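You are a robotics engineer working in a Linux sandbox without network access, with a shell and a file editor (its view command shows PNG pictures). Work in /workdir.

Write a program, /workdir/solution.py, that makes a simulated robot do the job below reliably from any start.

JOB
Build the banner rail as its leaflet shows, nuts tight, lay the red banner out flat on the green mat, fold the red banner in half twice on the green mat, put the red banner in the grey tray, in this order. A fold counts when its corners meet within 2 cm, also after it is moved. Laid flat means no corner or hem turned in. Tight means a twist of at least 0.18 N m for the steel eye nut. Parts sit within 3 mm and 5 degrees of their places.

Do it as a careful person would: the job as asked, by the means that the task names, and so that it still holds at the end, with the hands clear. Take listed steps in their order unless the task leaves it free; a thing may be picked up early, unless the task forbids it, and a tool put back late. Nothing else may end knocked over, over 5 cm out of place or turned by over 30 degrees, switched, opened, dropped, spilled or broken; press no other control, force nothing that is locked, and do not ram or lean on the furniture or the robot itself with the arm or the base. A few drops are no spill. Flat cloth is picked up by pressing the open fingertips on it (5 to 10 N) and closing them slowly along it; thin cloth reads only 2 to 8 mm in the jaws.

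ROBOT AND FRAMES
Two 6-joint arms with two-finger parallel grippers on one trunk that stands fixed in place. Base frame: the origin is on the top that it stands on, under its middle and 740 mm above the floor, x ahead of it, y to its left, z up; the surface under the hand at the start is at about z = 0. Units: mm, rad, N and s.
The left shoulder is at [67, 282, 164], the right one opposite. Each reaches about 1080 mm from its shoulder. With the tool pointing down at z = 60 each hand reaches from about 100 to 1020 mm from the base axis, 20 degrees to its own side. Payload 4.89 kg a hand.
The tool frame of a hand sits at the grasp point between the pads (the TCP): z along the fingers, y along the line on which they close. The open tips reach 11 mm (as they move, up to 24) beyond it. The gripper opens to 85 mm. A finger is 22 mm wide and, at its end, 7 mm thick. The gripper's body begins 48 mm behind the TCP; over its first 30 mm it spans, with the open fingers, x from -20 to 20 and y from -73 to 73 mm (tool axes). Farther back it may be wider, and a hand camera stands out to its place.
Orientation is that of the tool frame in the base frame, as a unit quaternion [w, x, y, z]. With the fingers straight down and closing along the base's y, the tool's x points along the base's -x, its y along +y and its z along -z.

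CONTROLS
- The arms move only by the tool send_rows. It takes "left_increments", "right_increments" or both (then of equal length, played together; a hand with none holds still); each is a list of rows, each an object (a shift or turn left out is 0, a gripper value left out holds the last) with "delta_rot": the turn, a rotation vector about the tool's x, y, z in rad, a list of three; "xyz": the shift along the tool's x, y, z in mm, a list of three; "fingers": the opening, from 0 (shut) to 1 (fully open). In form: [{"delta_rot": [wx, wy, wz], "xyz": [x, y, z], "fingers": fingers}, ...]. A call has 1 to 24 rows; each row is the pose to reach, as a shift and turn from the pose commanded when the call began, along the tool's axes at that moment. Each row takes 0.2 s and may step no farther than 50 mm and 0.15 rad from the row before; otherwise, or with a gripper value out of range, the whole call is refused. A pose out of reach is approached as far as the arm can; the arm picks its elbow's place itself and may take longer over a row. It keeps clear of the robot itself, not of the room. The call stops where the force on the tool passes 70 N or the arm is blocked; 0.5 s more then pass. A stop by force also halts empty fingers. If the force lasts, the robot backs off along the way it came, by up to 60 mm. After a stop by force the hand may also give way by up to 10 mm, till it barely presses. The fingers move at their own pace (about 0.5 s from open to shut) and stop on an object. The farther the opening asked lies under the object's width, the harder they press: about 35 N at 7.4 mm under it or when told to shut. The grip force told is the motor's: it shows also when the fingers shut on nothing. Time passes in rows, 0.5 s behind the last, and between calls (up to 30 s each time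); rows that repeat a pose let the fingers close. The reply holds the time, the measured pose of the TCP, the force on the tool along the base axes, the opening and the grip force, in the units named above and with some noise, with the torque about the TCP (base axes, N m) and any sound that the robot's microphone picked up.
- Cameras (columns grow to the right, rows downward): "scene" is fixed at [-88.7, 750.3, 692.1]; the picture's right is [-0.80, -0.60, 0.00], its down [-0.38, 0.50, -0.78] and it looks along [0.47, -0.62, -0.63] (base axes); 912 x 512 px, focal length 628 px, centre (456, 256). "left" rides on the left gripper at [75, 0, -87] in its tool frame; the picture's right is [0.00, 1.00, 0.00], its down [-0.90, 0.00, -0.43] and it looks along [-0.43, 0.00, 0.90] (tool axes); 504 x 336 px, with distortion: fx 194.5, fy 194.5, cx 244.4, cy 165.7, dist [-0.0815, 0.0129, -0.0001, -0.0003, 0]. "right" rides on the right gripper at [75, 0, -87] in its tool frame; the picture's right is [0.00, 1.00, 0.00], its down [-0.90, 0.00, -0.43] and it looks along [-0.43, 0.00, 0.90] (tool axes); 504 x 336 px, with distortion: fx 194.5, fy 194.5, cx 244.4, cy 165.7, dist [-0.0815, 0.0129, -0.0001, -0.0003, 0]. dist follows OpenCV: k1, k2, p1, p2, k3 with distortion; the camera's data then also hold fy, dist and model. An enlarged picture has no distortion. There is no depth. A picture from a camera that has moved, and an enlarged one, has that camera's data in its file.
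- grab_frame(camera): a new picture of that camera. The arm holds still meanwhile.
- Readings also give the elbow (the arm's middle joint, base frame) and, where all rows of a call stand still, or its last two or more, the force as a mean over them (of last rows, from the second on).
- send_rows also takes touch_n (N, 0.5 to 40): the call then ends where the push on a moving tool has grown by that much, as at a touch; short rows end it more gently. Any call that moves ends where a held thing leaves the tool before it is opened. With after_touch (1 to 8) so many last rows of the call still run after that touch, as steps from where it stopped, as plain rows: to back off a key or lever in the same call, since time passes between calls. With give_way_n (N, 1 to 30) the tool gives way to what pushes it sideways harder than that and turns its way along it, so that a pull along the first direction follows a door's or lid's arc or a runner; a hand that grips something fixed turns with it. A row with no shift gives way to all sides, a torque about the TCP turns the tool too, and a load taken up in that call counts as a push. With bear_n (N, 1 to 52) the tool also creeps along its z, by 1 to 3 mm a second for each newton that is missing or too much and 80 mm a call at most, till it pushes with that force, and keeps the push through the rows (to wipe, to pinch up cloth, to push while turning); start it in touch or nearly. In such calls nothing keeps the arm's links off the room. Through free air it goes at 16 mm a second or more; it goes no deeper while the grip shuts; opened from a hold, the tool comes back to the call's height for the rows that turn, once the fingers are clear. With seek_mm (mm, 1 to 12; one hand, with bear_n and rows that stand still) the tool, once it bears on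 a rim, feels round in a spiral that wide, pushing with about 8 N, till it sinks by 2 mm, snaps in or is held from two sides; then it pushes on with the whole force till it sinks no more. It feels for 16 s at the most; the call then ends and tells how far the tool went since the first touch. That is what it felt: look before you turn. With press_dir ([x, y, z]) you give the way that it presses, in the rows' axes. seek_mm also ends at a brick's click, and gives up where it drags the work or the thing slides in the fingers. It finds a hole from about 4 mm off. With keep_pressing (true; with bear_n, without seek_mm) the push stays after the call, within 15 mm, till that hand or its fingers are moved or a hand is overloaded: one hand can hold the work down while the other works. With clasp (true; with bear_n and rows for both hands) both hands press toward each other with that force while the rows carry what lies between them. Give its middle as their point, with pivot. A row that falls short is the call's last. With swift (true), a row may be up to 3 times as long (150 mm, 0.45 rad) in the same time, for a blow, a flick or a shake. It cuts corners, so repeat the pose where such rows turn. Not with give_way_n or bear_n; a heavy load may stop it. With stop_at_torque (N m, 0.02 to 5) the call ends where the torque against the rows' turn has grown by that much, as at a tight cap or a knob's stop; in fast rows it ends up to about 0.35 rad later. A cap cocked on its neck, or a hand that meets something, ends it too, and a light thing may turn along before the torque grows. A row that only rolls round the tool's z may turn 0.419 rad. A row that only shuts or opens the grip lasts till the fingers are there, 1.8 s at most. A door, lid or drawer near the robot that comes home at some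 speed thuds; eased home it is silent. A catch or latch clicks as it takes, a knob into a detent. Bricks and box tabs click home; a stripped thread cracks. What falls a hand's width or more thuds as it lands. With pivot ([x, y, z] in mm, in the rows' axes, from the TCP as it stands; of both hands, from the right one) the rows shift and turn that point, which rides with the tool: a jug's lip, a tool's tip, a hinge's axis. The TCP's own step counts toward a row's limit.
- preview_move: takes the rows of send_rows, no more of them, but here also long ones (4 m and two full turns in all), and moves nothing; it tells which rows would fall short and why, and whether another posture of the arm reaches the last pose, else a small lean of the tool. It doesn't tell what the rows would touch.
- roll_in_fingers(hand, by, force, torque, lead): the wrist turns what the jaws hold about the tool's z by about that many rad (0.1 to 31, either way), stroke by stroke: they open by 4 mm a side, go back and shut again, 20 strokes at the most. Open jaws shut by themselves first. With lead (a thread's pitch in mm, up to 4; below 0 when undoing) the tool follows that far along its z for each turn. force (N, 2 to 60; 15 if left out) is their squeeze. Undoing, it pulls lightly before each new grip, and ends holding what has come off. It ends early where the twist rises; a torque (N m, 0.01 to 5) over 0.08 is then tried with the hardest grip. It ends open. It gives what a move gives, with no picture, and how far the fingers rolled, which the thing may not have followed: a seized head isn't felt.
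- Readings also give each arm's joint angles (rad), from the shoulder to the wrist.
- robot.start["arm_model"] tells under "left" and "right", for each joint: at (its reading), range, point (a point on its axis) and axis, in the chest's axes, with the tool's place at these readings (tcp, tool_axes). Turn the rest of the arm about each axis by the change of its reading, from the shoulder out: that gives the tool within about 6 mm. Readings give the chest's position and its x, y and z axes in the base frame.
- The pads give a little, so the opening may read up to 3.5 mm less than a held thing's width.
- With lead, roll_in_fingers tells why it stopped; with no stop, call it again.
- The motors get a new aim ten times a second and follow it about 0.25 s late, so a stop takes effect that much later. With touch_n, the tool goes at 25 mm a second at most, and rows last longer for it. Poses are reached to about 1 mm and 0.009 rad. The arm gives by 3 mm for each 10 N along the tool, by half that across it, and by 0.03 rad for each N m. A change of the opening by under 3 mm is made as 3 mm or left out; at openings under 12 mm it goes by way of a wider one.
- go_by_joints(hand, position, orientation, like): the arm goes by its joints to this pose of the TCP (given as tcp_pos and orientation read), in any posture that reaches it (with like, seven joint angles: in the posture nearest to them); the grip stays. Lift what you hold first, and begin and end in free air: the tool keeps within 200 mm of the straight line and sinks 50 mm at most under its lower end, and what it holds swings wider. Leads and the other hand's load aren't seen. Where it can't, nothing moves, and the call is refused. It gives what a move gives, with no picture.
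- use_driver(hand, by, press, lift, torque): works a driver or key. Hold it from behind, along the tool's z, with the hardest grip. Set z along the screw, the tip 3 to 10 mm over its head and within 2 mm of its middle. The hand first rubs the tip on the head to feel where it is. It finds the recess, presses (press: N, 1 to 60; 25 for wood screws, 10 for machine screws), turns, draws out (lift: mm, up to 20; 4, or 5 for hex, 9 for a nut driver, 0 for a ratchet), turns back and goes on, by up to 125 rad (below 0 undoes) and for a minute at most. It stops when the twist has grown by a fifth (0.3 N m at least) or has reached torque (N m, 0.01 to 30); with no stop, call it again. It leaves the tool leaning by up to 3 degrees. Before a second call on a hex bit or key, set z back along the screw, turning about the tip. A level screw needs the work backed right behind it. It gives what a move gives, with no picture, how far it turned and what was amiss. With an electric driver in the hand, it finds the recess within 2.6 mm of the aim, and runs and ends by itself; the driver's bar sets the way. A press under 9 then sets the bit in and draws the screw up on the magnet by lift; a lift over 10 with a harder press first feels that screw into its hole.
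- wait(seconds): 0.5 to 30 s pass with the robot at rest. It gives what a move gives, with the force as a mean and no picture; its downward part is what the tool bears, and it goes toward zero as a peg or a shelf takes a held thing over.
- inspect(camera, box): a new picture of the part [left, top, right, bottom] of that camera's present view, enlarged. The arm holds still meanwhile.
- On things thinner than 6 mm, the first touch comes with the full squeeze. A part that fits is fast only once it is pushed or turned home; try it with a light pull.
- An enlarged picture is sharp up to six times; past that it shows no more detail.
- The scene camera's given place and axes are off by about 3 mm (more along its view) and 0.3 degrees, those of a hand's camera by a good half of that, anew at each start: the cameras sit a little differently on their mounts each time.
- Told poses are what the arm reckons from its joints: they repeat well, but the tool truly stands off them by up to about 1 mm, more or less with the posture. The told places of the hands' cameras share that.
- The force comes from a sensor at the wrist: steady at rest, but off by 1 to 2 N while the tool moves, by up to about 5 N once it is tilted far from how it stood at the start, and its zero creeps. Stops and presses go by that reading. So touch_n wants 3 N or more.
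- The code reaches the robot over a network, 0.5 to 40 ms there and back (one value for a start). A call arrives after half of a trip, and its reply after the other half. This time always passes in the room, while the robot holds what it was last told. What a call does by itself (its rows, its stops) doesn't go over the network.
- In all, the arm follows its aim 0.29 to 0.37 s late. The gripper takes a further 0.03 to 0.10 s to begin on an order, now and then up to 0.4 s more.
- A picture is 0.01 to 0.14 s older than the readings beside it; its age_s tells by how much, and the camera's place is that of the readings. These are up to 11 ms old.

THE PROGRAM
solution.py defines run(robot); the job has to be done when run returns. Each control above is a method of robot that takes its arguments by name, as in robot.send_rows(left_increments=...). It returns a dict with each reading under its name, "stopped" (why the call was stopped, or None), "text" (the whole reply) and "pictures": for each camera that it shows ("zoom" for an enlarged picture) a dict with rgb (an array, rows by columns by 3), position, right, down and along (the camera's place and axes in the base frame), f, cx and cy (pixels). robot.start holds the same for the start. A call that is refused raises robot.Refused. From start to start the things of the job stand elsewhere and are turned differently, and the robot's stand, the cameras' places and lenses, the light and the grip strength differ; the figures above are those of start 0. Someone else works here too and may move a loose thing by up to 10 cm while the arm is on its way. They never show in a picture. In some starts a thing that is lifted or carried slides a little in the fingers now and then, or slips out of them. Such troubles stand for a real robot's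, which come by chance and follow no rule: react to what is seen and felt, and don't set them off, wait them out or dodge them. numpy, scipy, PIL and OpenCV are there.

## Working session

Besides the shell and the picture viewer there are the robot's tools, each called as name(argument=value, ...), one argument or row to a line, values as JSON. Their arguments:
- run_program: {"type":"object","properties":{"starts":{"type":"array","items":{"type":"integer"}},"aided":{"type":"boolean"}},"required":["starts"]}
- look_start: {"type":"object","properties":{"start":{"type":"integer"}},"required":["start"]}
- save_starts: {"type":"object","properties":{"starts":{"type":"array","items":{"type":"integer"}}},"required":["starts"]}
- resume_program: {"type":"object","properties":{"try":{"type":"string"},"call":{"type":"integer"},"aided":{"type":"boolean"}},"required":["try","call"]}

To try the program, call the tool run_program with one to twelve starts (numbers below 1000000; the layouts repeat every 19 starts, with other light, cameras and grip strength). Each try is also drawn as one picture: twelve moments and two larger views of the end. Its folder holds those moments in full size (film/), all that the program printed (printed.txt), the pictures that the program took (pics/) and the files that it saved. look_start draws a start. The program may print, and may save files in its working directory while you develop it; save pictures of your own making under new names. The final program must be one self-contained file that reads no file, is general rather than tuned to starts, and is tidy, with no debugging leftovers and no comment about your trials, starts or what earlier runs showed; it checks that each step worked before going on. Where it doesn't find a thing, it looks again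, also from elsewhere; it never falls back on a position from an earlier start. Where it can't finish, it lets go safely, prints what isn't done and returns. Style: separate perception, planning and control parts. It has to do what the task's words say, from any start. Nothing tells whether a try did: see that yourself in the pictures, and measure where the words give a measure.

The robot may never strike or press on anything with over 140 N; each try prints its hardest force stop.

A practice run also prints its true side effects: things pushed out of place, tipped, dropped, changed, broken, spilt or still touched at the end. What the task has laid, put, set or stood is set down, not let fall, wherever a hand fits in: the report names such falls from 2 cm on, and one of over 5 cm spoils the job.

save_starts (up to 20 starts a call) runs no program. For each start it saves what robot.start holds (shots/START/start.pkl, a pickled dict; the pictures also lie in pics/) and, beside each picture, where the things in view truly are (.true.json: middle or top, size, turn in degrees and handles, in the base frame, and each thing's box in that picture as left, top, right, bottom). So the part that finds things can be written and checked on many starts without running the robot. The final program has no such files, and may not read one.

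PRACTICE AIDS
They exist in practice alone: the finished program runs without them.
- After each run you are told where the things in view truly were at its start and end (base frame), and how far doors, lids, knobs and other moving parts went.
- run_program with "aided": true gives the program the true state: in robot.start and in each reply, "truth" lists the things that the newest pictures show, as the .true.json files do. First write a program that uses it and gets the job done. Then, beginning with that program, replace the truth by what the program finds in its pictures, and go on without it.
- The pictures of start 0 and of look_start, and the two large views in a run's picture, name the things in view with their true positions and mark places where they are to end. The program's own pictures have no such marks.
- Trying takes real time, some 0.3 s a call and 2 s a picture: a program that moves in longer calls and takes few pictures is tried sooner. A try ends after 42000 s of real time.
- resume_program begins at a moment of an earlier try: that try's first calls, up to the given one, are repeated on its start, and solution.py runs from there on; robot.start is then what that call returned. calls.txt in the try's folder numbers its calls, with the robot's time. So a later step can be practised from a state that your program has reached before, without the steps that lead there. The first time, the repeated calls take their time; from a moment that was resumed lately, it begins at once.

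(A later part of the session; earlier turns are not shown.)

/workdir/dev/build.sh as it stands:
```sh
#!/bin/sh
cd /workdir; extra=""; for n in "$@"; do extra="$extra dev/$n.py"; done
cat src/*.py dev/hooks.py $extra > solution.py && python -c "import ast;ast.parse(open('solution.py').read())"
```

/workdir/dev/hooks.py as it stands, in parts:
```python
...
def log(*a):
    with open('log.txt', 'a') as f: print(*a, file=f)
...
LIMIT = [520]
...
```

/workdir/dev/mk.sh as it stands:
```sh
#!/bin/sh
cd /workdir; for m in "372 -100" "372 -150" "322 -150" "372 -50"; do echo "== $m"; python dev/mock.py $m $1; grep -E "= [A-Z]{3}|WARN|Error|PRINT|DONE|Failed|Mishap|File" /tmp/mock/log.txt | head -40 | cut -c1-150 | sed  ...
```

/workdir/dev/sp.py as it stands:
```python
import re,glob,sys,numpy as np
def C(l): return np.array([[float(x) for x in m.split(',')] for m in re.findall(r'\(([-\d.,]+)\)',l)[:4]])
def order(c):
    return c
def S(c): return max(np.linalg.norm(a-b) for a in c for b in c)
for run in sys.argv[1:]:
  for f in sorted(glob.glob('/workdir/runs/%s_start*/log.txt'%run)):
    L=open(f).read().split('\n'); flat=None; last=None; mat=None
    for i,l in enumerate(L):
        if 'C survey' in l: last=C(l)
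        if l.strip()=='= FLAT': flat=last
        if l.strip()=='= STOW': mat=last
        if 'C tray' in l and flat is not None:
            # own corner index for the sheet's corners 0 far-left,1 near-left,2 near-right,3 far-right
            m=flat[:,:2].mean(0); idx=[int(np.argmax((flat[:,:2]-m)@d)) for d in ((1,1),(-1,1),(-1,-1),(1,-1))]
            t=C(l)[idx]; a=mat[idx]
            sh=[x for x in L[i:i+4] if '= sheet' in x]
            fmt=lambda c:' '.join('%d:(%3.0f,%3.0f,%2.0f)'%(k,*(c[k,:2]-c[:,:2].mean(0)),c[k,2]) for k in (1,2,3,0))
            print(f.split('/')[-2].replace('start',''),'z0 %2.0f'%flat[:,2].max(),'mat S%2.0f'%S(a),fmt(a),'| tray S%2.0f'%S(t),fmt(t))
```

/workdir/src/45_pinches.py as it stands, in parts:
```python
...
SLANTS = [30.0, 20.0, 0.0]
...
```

```bash
cd /workdir && cat src/30_banner.py src/50_arms.py
```

```text
# ======================================================================================
# Perception: the banner
# ======================================================================================

BANNER_SIZE, BANNER_TOP = vec(434, 275), 4.5
OUTLINE_STEP = 2.0
EAR_GAP, RAISED_GAP = 8.5, 10.0
BORDER_INSET, PRINT_WARMTH = 17.0, 0.6
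# Stretches of the outline (from, to, allowed miss) in which a straight edge is sought beside a tip.
EDGE_FITS = ((8, 80, 2.6), (26, 90, 2.2), (8, 80, 4.0), (8, 54, 2.2), (6, 34, 2.0))
BLUNT_FITS = ((26, 90, 2.6), (44, 108, 2.6))

# An edge that leaves a tip: its direction, its normal into the cloth, how far it runs straight,
# and whether the border printed on the banner's front runs beside it.
Leg = namedtuple("Leg", "along normal length bordered")
# A place where the outline juts out. If it has two straight legs, xy is where they meet and gap how far
# the cloth stays from there. The first leg lies clockwise of the second; front tells which face is up.
Tip = namedtuple("Tip", "xy angle inward legs gap front")


def redness(rgb):
    logs = np.log(rgb.astype(np.float32) + 4)
    return logs[..., 0] - logs[..., 1]


def fit_line(points):
    """A point on the best line, its direction from the first point to the last, and the worst miss."""
    middle = points.mean(0)
    along = np.linalg.svd(points - middle, full_matrices=False)[2][0]
    along = along * np.sign(along @ (points[-1] - points[0]))
    return middle, along, float(np.abs((points - middle) @ across(along)).max())


def meet(a, u, b, v):
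    return a + u * ((b - a) @ across(v)) / (u @ across(v))


class Cloth:
    """The banner seen from above: its mask in a plan and its outline, counterclockwise."""

    def __init__(self, plan, mask):
        self.plan, self.mask, self.redness = plan, mask, redness(plan.rgb)
        green = plan.seen & (plan.colours()[0] < -0.4)
        self.front_redness = (np.median(self.redness[green]) if green.sum() > 100 else -0.4) + 1.41
        self.area, self.centre = mask.sum() * plan.pitch ** 2, plan.xy[mask].mean(0)
        self.cut_off = bool((morph(mask, cv2.MORPH_DILATE, 2) & ~np.pad(plan.seen[1:-1, 1:-1], 1)).any())
        self.depths = (ndimage.distance_transform_edt(mask) - ndimage.distance_transform_edt(~mask)) * plan.pitch
        ring = max(cv2.findContours(mask.astype(np.uint8), cv2.RETR_EXTERNAL, cv2.CHAIN_APPROX_NONE)[0], key=len)
        ring = ndimage.gaussian_filter1d(plan.point(ring[::-1, 0]), 1.0, axis=0, mode="wrap")
        lengths = np.r_[0, np.cumsum(np.linalg.norm(np.diff(ring, axis=0), axis=1))]
        marks = np.arange(0, lengths[-1], OUTLINE_STEP)
        self.outline = np.stack([np.interp(marks, lengths, ring[:, k]) for k in (0, 1)], 1)

    def depth(self, points):
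        """How far the points lie within the outline; below 0 outside."""
        return self.sample(self.depths, np.atleast_2d(points))

    def stretch(self, index, start, end):
        """The outline from start to end millimetres on from a point of it."""
        steps = np.arange(start, end + np.sign(end - start), np.sign(end - start) * OUTLINE_STEP) / OUTLINE_STEP
        return self.outline[(index + steps.astype(int)) % len(self.outline)]

    def sample(self, image, points):
        return ndimage.map_coordinates(image, np.moveaxis(self.plan.pixel(points), -1, 0)[::-1], order=1, mode="nearest")

    def straight_run(self, index, way, fits):
        """A point on the straight edge that leaves a point of the outline, its direction and its length."""
        for start, end, slack in fits:
            point, along, miss = fit_line(self.stretch(index, way * start, way * end))
            if miss < slack:
                return point, along, end
        return point, along, 0

    def leg(self, xy, along, normal, length):
        steps = np.arange(26, np.clip(length, 34, 64), 3.0)[:, None, None]
        insets = (BORDER_INSET + np.arange(-5, 6, 1.0))[None, :, None]
        paleness = -self.sample(self.redness, xy + along * steps + normal * insets)
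        beside = -self.sample(self.redness, xy + along * steps[:, 0] + normal * 7)
        return Leg(along, normal, length, bool(np.mean(paleness.max(1) - beside > 0.3) > 0.7))

    def tip_at(self, index):
        xy, gap = self.outline[index], 0.0
        close, beyond = ([self.straight_run(index, way, fits) for way in (1, -1)] for fits in (EDGE_FITS, BLUNT_FITS))
        for runs, skew, farthest in ((close, 0.3, 32), ((close[0], beyond[1]), 0.25, 45), ((beyond[0], close[1]), 0.25, 45),
                                     (close, 0.6, 32)):
            (a, u, length_u), (b, v, length_v) = runs
            angle = (heading(v) - heading(u)) % (2 * math.pi)
            if min(length_u, length_v) > 0 and abs(angle - math.pi / 2) < skew and norm(meet(a, u, b, v) - xy) < farthest:
                xy = meet(a, u, b, v)
                gap = self.distance_to(xy)
                break
        near = self.mask & (np.linalg.norm(self.plan.xy - xy, axis=-1) < 60 + gap)
        legs = (self.leg(xy, u, across(u), length_u), self.leg(xy, v, -across(v), length_v))
        front = np.percentile(self.redness[near & (self.depths > 1)], 65) > self.front_redness
        return Tip(xy, angle, unit(self.plan.xy[near].mean(0) - xy), legs, gap, bool(front))

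    def tip_near(self, corner):
        return self.tip_at(np.linalg.norm(self.outline - corner - 20 * unit(corner - self.centre), axis=1).argmin())

    def tips(self):
        back, ahead = (np.roll(self.outline, shift, 0) - self.outline for shift in (13, -13))
        angles = (np.arctan2(back[:, 1], back[:, 0]) - np.arctan2(ahead[:, 1], ahead[:, 0])) % (2 * math.pi)
        sharpest = (angles == ndimage.minimum_filter1d(angles, 33, mode="wrap")) & (angles < 2.6)
        tips = []
        for tip in sorted(map(self.tip_at, np.flatnonzero(sharpest)), key=cornerness, reverse=True):
            if all(norm(tip.xy - better.xy) > 15 for better in tips):
                tips.append(tip)
        return tips

    def distance_to(self, xy):
        return float(np.linalg.norm(self.outline - xy, axis=1).min())

    def handedness(self, tip):
        """1 if a long hem seems to leave a tip as its second leg, -1 if as its first, else 0."""
        steps = np.arange(50, 470, 10.0)
        first, second = (10 * np.cumprod(self.depth(tip.xy + 12 * leg.normal + steps[:, None] * leg.along) > -0.06 * steps).sum()
                         for leg in tip.legs)
        return int(np.sign(second - first)) if max(first, second) > 280 else 0


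def cornerness(tip):
    """How surely a tip is one of the banner's own corners, lying open: above 2 it can be trusted."""
    shorter, longer = sorted(leg.length for leg in tip.legs)
    borders = sum(leg.bordered for leg in tip.legs)
    score = 1.0 + min(shorter, 60) / 40 - (longer < 54) - tip.gap / 25 - max(0.0, abs(tip.angle - math.pi / 2) - 0.12) / 0.2
    return max(score, -1.0) + ((-2.0, -1.0, 2.0)[borders] if tip.front or borders else 0.0)


def find_cloth(view, ground, centre, half, pitch=1.5, z=BANNER_TOP):
    """The banner within half of centre, or None. On the ground (mat or tray) its pale print is told from what is bare."""
    plan = Plan(view, centre, half, z, pitch)
    red = plan.seen & (plan.colours()[0] > 0.3)
    warm, near = warmth(cv2.GaussianBlur(plan.rgb, (0, 0), 0.7)), morph(red, cv2.MORPH_DILATE, 30 / pitch)
    within = plan.seen & (ground.outside(plan.xy) < -4)
    bare = warm[within & ~morph(red, cv2.MORPH_DILATE, 8 / pitch)]
    pale = within & near & (warm > (np.percentile(bare, 30) + PRINT_WARMTH) / 2) if bare.size else red
    mask = morph(red, cv2.MORPH_CLOSE, 4 / pitch) | pale
    mask = largest(ndimage.binary_fill_holes(morph(mask, cv2.MORPH_OPEN, 1)))
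    return Cloth(plan, mask) if mask.sum() * pitch ** 2 > 600 else None


class Sheet:
    """Four straight edges fitted to a cloth: corners far left, near left, near right and far right.

    Side k ends at corner k. A corner's gap is the cloth missing there, a side's dent how much it wavers.
    """

    def __init__(self, cloth, mat):
        box = box_round(cloth.plan, cloth.mask)
        frame = Box(box.xy, mat.angle + wrap(box.angle - mat.angle, math.pi / 2), (0, 0))
        local, self.cloth, self.dents, lines = frame.local(cloth.outline), cloth, [], []
        half = np.ptp(local, axis=0) / 2
        for axis, sign in ((1, -1), (0, 1), (1, 1), (0, -1)):
            along, out = local[:, 1 - axis], sign * local[:, axis]
            edge = (out > 0.3 * half[axis]) & (np.abs(along) < max(half[1 - axis] - 32, 0.5 * half[1 - axis]))
            points = cloth.outline[edge if edge.sum() > 5 else out > 0].astype(np.float32)
            dx, dy, x, y = cv2.fitLine(points, cv2.DIST_HUBER, 2.0, 0.01, 0.01).ravel()
            lines.append((vec(x, y), vec(dx, dy)))
            self.dents.append(float(np.ptp((points - (x, y)) @ vec(-dy, dx))))
        self.corners = np.array([meet(*lines[k], *lines[(k + 1) % 4]) for k in range(4)])
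        self.tips = [cloth.tip_near(corner) for corner in self.corners]
        self.gaps = [min(cloth.distance_to(corner), tip.gap or math.inf) for corner, tip in zip(self.corners, self.tips)]
        self.front = bool(np.percentile(cloth.redness[cloth.mask], 65) > cloth.front_redness)
        self.sides = np.linalg.norm(np.roll(self.corners, 1, 0) - self.corners, axis=1)
        self.skew = abs(norm(self.corners[0] - self.corners[2]) - norm(self.corners[1] - self.corners[3]))

    def matches(self, size, slack, gap, dent):
        """Whether it is a rectangle of this size (far side first), within these limits."""
        return (np.abs(self.sides - np.tile(size, 2)).max() < slack and self.skew < 2 * slack
                and max(self.gaps) < gap and max(self.dents) < dent)

    def lies_on(self, box, margin=4.0):
        return box.outside(self.corners).max() < margin

    def is_open(self):
        return self.matches(BANNER_SIZE, 42, 48, 38)

    def is_flat(self):
        return self.matches(BANNER_SIZE, 9, EAR_GAP, 9.5)

    def has_even_hems(self):
        """Whether the right side is as long, as straight and as sharp at its corners as a single short hem."""
        return abs(self.sides[3] - BANNER_SIZE[1]) < 13 and max(self.gaps[2:]) < 12 and self.dents[3] < 14

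    def is_quartered(self):
        return self.matches(BANNER_SIZE / 2 + (2, 0), 22, 16, 36)

    def is_neat_packet(self):
        """Whether it is quartered, with straight hems and a sharp corner where they meet; its folds may bulge."""
        return self.matches(BANNER_SIZE / 2 + (2, 0), 36, 16, 16) and self.dents[0] < 7.5 and self.gaps[0] < 9.5


# ======================================================================================
# Perception: the tray
# ======================================================================================

TRAY_SIZE, TRAY_RIM, TRAY_FLOOR = vec(322, 222), 36.0, 4.0


def beside(mat):
    """Where the search for the tray begins."""
    return Box(mat.point(-430), mat.angle - math.pi / 2, TRAY_SIZE)


def find_tray(view, guess, half):
    """The tray within half of a guessed one, or None; what the picture leaves open stays as guessed."""
    plan = Plan(view, guess.xy, half + 220, TRAY_RIM, 4.0)
    hues, grey, light = plan.colours()
    plain = np.abs(hues) < 0.25
    known = view.shows(view.project(np.dstack([plan.xy, np.full(hues.shape, TRAY_RIM)])), past_fingers=True)
    darkest = max(-0.15, np.percentile(np.where(plain & known, light, -1.0)[known], 90) - 0.75) if known.any() else 0.0
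    tray = plain & (grey > np.where(light > 0.4, 0.35, 0.6)) & (light > darkest)
    ground = (hues < -0.4) | (plain & (grey < 0.35) & (light > -0.6))
    evidence = (known * (1.0 * tray - ground)).astype(np.float32)
    cut = np.ceil(np.ones(2) * half / plan.pitch).astype(int)
    best = (-math.inf,)
    for turned in np.arange(-0.7, 0.71, 0.035):
        box = Box(guess.xy, guess.angle + turned, TRAY_SIZE)
        edges = [at_height(box.point(*(TRAY_SIZE / 2 - inset) * (i, j)), z)
                 for i in (-1, 1) for j in (-1, 1) for inset, z in ((0, TRAY_RIM), (6, 0.0))]
        pattern = cv2.fillConvexPoly(np.zeros(hues.shape, np.float32), cv2.convexHull(plan.cast(edges)), 1)
        scores = cv2.matchTemplate(evidence, pattern[cut[1]:-cut[1], cut[0]:-cut[0]], cv2.TM_CCORR)
        shifts = (np.stack(np.meshgrid(*map(np.arange, scores.shape[::-1])), -1) - cut) * plan.pitch
        scores = scores - 1.5 * np.linalg.norm(shifts, axis=-1) - 150 * abs(turned)
        best = max(best, (scores.max(), turned, *((peak(scores) - cut) * plan.pitch)))
    found = Box(guess.xy + best[2:], guess.angle + best[1], TRAY_SIZE)
    within = evidence[found.outside(plan.xy) < 0]
    return found if (within > 0).sum() > 0.2 * within.size and (within < 0).sum() < 0.06 * within.size else None

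# ======================================================================================
# Control: the two arms
# ======================================================================================

class Arms:
    """Moves the hands to poses in the base frame and keeps the newest readings."""

    ROWS = 24
    GIVE = 0.4  # mm for each newton along the tool

    def __init__(self, robot):
        self.robot = robot
        self.state = robot.start
        self.leaflet = None
        self.aim = {hand: (self.position(hand), self.axes(hand)) for hand in HANDS}

    def call(self, control, **arguments):
        try:
            reply = getattr(self.robot, control)(**arguments)
        except self.robot.Refused as refusal:
            raise Mishap(f"the robot refused {control}: {refusal}") from refusal
        if "left_tcp_pos" in reply:
            self.state = reply
        return reply

    def position(self, hand):
        return np.array(self.state[hand + "_tcp_pos"], float)

    def axes(self, hand):
        w, x, y, z = self.state[hand + "_orientation"]
        return Rotation.from_quat([x, y, z, w]).as_matrix()

    def width(self, hand):
        return float(self.state[hand + "_width"])

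    def force(self, hand):
        return np.array(self.state.get(hand + "_mean force", self.state[hand + "_ft_force"]), float)

    def twist(self, hand):
        return float(self.state[hand + "_ft_torque"][2])

    def joints(self, hand):
        return np.array(self.state[hand + "_joint angles"], float)

    def rows(self, hand, poses):
        """The rows for poses (position, axes, opening or None), counted from the commanded pose."""
        p0, r0 = self.aim[hand]
        return [{"xyz": (r0.T @ (p - p0)).tolist(), "delta_rot": rotvec_of(r0.T @ r).tolist(),
                 **({} if opening is None else {"fingers": float(np.clip(opening / 85.0, 0, 1))})}
                for p, r, opening in poses]

    def note_aim(self, hand, asked, stopped, pressing):
        """Keeps track of the commanded pose, which stops and presses move away from the pose asked."""
        (p, r), force = (self.position(hand), self.axes(hand)), self.force(hand)
        if stopped or norm(p - asked[0]) > 2.5 + self.GIVE * norm(force) + 100 * pressing:
            asked = (p, r)
        if pressing:
            self.aim[hand] = (asked[0] + r[:, 2] * ((p - self.GIVE * force - asked[0]) @ r[:, 2]), asked[1])
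        else:
            trust = 0.25 * (norm(force) < 2.5)
            self.aim[hand] = (asked[0] + trust * (p - asked[0]), asked[1] @ turn(trust * rotvec_of(asked[1].T @ r)))

    def play(self, tracks, **options):
        """Runs equally long lists of (position, axes, opening or None), one pose a row."""
        for first in range(0, len(next(iter(tracks.values()))), self.ROWS):
            parts = {hand: poses[first:first + self.ROWS] for hand, poses in tracks.items()}
            reply = self.call("send_rows", **{hand + "_increments": self.rows(hand, poses)
                                              for hand, poses in parts.items()}, **options)
            for hand, poses in parts.items():
                self.note_aim(hand, poses[-1], reply["stopped"], "bear_n" in options)
            if reply["stopped"] or any(norm(self.aim[hand][0] - poses[-1][0]) > 2 for hand, poses in parts.items()):
                break
        return reply

    def follow(self, stages, step=48.0, swing=0.145, **options):
        """Passes through stages, each {hand: (position, axes, opening)}; None keeps a value."""
        hands = [hand for hand in HANDS if any(hand in stage for stage in stages)]
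        now = dict(self.aim)
        tracks = {hand: [] for hand in hands}
        for stage in stages:
            legs = {}
            for hand in hands:
                p0, r0 = now[hand]
                p, r, opening = (tuple(stage.get(hand, ())) + (None,) * 3)[:3]
                now[hand] = (p0 if p is None else np.asarray(p, float), r0 if r is None else r)
                legs[hand] = (p0, r0, now[hand][0] - p0, rotvec_of(r0.T @ now[hand][1]), opening)
            pace = stage.get("step", step)
            count = max([stage.get("rows", 1)] + [
                math.ceil(max(norm(leg[2]) / pace, norm(leg[3]) / swing) - 1e-6) for leg in legs.values()])
            for hand, (p0, r0, shift, rotation, opening) in legs.items():
                tracks[hand] += [(p0 + shift * k / count, r0 @ turn(rotation * k / count), opening)
                                 for k in range(1, count + 1)]
        if max([step] + [stage.get("step", 0) for stage in stages]) > 50 or swing > 0.15:
            options["swift"] = True
        return self.play(tracks, **options)

    def move(self, hand, position=None, axes=None, opening=None, **options):
        return self.follow([{hand: (position, axes, opening)}], **options)

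    def shift(self, hand, offset, opening=None, **options):
        return self.move(hand, self.aim[hand][0] + offset, None, opening, **options)

    def roll(self, hand, angle, pace, **options):
        """Turns a hand about its own axis, by pace a row."""
        (p, r), count = self.aim[hand], max(2, math.ceil(abs(angle) / pace))
        return self.play({hand: [(p, r @ turn(UP * angle * k / count), None) for k in range(1, count + 1)]}, **options)

    def route(self, hand, goal, clearance):
        return plan_route(hand, self.aim[hand], goal, clearance, self.leaflet)

    def travel(self, goals, clearance=140.0, step=90.0, swing=0.3, opening=None):
        """Takes hands to {hand: (position, axes)} in arcs, no lower than clearance on the way."""
        routes = {hand: self.route(hand, goal, clearance) for hand, goal in goals.items()}
        costs = {hand: np.cumsum([0.0] + [
            max(norm(b[0] - a[0]) / step, norm(rotvec_of(a[1].T @ b[1])) / swing, 1e-4)
            for a, b in zip(route, route[1:])]) for hand, route in routes.items()}
        count = math.ceil(max(cost[-1] for cost in costs.values()) + 0.8)
        shares = np.cumsum([0.6] + [1.0] * (count - 2) + [0.6])[:count]
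        tracks = {}
        for hand, route in routes.items():
            marks = np.interp(shares / shares[-1] * costs[hand][-1], costs[hand], np.arange(len(route)))
            tracks[hand] = []
            for mark in marks:
                k = min(int(mark), len(route) - 2)
                (p0, r0), (p1, r1), part = route[k], route[k + 1], mark - k
                tracks[hand].append((p0 + (p1 - p0) * part, r0 @ turn(rotvec_of(r0.T @ r1) * part), opening))
        stopped = self.play(tracks, **({"swift": True} if step > 48 or swing > 0.145 else {}))["stopped"]
        if stopped:
            raise Mishap(f"a move was cut short: {stopped}")
        if 6 < max(norm(self.position(hand) - goal[0]) for hand, goal in goals.items()) < 40:
            self.follow([goals])
        for hand, goal in goals.items():
            self.expect_at(hand, goal[0])

    def expect_at(self, hand, position, tolerance=10.0):
        if norm(self.position(hand) - position) > tolerance:
            raise Mishap(f"the {hand} hand did not get where it was sent")

    def can_follow(self, hand, poses):
        rows = self.rows(hand, [(p, r, None) for p, r in poses])
        return self.call("preview_move", **{hand + "_increments": rows})["text"].startswith("every row")
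```

```bash
cd /workdir && cat > dev/v6.py <<'EOF'
import os
def start_no():
    try: return int(os.getcwd().rsplit('start',1)[-1])
    except ValueError: return 0
LIMIT[0]=420
def variants(robot):
    k=start_no()%3
    SLANTS[:]=[[30,20,0],[30,20,25],[30,20,-25]][k]
    log('   = VAR%d'%k)
EOF
dev/build.sh f2 v4 v6 && timeout 500 dev/mk.sh; cat runs/065_start1009/printed.txt | head -70; cat runs/065_start1010/printed.txt | head -30
```

```text
== 372 -100
VAR0| 0.17|COR|OPP|NONXT| 0.32|COR|OPP|NXT0| 1.00|WIP| 1.00|STR| 1.00|SCR| 1.00|STR| 1.00|SCR| 1.00|STR| 1.00|STR| 1.00|HEM+1| 0.91|WIP| 0.91|STR| 0.91|STR| 0.91|STR| 0.91|STR| 0.91|HEM-1| 1.00|WIP| 1.00|
== 372 -150
VAR0| 0.17|COR|OPP|NONXT| 0.32|COR|OPP|NXT0| 1.00|WIP| 1.00|STR| 1.00|SCR| 1.00|STR| 1.00|SCR| 1.00|STR| 1.00|STR| 1.00|HEM+1| 0.91|WIP| 0.91|STR| 0.91|STR| 0.91|STR| 0.91|STR| 0.91|HEM-1| 1.00|WIP| 1.00|
== 322 -150
VAR0| 0.17|COR|OPP|NONXT| 0.32|COR|OPP|NXT0| 1.00|WIP| 1.00|STR| 1.00|SCR| 1.00|STR| 1.00|SCR| 1.00|STR| 1.00|STR| 1.00|HEM+1| 0.91|WIP| 0.91|STR| 0.91|STR| 0.91|STR| 0.91|STR| 0.91|HEM-1| 1.00|WIP| 1.00|
== 372 -50
VAR0| 0.17|COR|OPP|NONXT| 0.32|COR|OPP|NXT0| 1.00|WIP| 1.00|STR| 1.00|SCR| 1.00|STR| 1.00|SCR| 1.00|STR| 1.00|STR| 1.00|HEM+1| 0.91|WIP| 0.91|STR| 0.91|STR| 0.91|STR| 0.91|STR| 0.91|HEM-1| 1.00|WIP| 1.00|
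trying again: the fingers did not get the banner
trying again: the fingers did not get the banner
trying again: the fingers did not get the banner
trying again: the fingers did not get the banner
not done: the banner is not folded in the tray (the banner did not come flat and folded)
trying again: the left hand did not get where it was sent
trying again: the left hand did not get where it was sent
trying again: the left hand did not get where it was sent
trying again: the left hand did not get where it was sent
trying again: the left hand did not get where it was sent
trying again: the left hand did not get where it was sent
trying again: the left hand did not get where it was sent
trying again: the left hand did not get where it was sent
trying again: the left hand did not get where it was sent
trying again: the left hand did not get where it was sent
trying again: the left hand did not get where it was sent
done: the rail is built and the banner lies folded in the tray
```

```bash
cd /workdir; python dev/sp.py 060 061 062 063 064 2>/dev/null | tail -50
```

```text
064_330 z0  6 mat S19 1:( -3, -2, 5) 2:( -3,  0, 9) 3:( -5,  7, 8) 0:( 10, -5,10) | tray S16 1:(  2, -4, 6) 2:(  2, -2, 8) 3:( -4, -4, 9) 0:(  1, 10,11)
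064_330 z0  6 mat S19 1:( -3, -2, 5) 2:( -3,  0, 9) 3:( -5,  7, 8) 0:( 10, -5,10) | tray S16 1:(  2, -4, 6) 2:(  2, -2, 8) 3:( -4, -4, 9) 0:(  1, 10,11)
064_331 z0 14 mat S16 1:(  2, -1, 4) 2:(  1,  0, 6) 3:( -5,  6, 4) 0:(  3, -5,12) | tray S13 1:(  2,  1, 5) 2:(  2,  0, 7) 3:( -5, -5, 6) 0:(  2,  3,14)
064_331 z0 14 mat S16 1:(  2, -1, 4) 2:(  1,  0, 6) 3:( -5,  6, 4) 0:(  3, -5,12) | tray S13 1:(  2,  1, 5) 2:(  2,  0, 7) 3:( -5, -5, 6) 0:(  2,  3,14)
064_332 z0 11 mat S20 1:( -0,  2, 4) 2:( -2,  2, 6) 3:( -6,  5,13) 0:(  9, -8, 8) | tray S15 1:( -2, -4, 5) 2:(  1,  0, 6) 3:( -4, -4,13) 0:(  5,  7,10)
064_332 z0 11 mat S20 1:( -0,  2, 4) 2:( -2,  2, 6) 3:( -6,  5,13) 0:(  9, -8, 8) | tray S15 1:( -2, -4, 5) 2:(  1,  0, 6) 3:( -4, -4,13) 0:(  5,  7,10)
064_333 z0  4 mat S17 1:(  1,  2, 5) 2:( -2,  0, 7) 3:( -5,  5, 8) 0:(  6, -7,11) | tray S23 1:(  2, -4, 9) 2:( -3, -6,10) 3:( -7, -4,11) 0:(  7, 12,19)
064_333 z0  4 mat S17 1:(  1,  2, 5) 2:( -2,  0, 7) 3:( -5,  5, 8) 0:(  6, -7,11) | tray S23 1:(  2, -4, 9) 2:( -3, -6,10) 3:( -7, -4,11) 0:(  7, 12,19)
064_334 z0 11 mat S19 1:(  2,  2, 4) 2:(  1,  0, 6) 3:( -7,  6, 5) 0:(  3, -8,10) | tray S14 1:(  0, -0, 5) 2:(  1,  2, 6) 3:( -6, -5, 6) 0:(  4,  4,11)
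064_334 z0 11 mat S19 1:(  2,  2, 4) 2:(  1,  0, 6) 3:( -7,  6, 5) 0:(  3, -8,10) | tray S14 1:(  0, -0, 5) 2:(  1,  2, 6) 3:( -6, -5, 6) 0:(  4,  4,11)
064_335 z0  6 mat S13 1:( -0,  2, 4) 2:( -1,  2, 6) 3:( -4,  2, 7) 0:(  6, -6, 9) | tray S18 1:(  1, -6, 5) 2:(  1, -1,11) 3:( -5, -2,11) 0:(  3,  9,14)
064_335 z0  6 mat S13 1:( -0,  2, 4) 2:( -1,  2, 6) 3:( -4,  2, 7) 0:(  6, -6, 9) | tray S18 1:(  1, -6, 5) 2:(  1, -1,11) 3:( -5, -2,11) 0:(  3,  9,14)
064_336 z0 11 mat S16 1:(  0,  3, 4) 2:( -4,  3, 6) 3:( -2,  3, 7) 0:(  6, -9, 7) | tray S10 1:( -0, -2, 5) 2:( -0, -2, 7) 3:( -2, -1, 8) 0:(  4,  6, 9)
064_336 z0 11 mat S16 1:(  0,  3, 4) 2:( -4,  3, 6) 3:( -2,  3, 7) 0:(  6, -9, 7) | tray S10 1:( -0, -2, 5) 2:( -0, -2, 7) 3:( -2, -1, 8) 0:(  4,  6, 9)
064_337 z0  5 mat S12 1:(  4,  2, 4) 2:(  2, -2, 6) 3:( -8,  2, 7) 0:(  1, -2, 9) | tray S11 1:(  1,  2, 5) 2:(  3,  2, 6) 3:( -4, -6,10) 0:( -1,  2,11)
064_337 z0  5 mat S12 1:(  4,  2, 4) 2:(  2, -2, 6) 3:( -8,  2, 7) 0:(  1, -2, 9) | tray S11 1:(  1,  2, 5) 2:(  3,  2, 6) 3:( -4, -6,10) 0:( -1,  2,11)
064_338 z0  5 mat S15 1:(  2,  1, 4) 2:( -2,  1, 6) 3:( -4,  4, 7) 0:(  4, -7,10) | tray S12 1:( -1, -2, 5) 2:(  2, -2, 7) 3:( -3, -4, 8) 0:(  2,  7,11)
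064_338 z0  5 mat S15 1:(  2,  1, 4) 2:( -2,  1, 6) 3:( -4,  4, 7) 0:(  4, -7,10) | tray S12 1:( -1, -2, 5) 2:(  2, -2, 7) 3:( -3, -4, 8) 0:(  2,  7,11)
064_339 z0  7 mat S13 1:( -1,  0, 4) 2:(  0, -1, 5) 3:( -4,  5, 6) 0:(  5, -4, 9) | tray S10 1:(  1, -2, 5) 2:(  3, -0, 6) 3:( -4, -2, 7) 0:(  0,  5,12)
064_339 z0  7 mat S13 1:( -1,  0, 4) 2:(  0, -1, 5) 3:( -4,  5, 6) 0:(  5, -4, 9) | tray S10 1:(  1, -2, 5) 2:(  3, -0, 6) 3:( -4, -2, 7) 0:(  0,  5,12)
064_340 z0  7 mat S32 1:( 13, 17, 5) 2:( -4, -4, 6) 3:(-12,  0, 6) 0:(  2,-13, 9) | tray S25 1:(-16,  6, 6) 2:(  5, -5,10) 3:(  4, -8,12) 0:(  7,  8,12)
064_340 z0  7 mat S32 1:( 13, 17, 5) 2:( -4, -4, 6) 3:(-12,  0, 6) 0:(  2,-13, 9) | tray S25 1:(-16,  6, 6) 2:(  5, -5,10) 3:(  4, -8,12) 0:(  7,  8,12)
```

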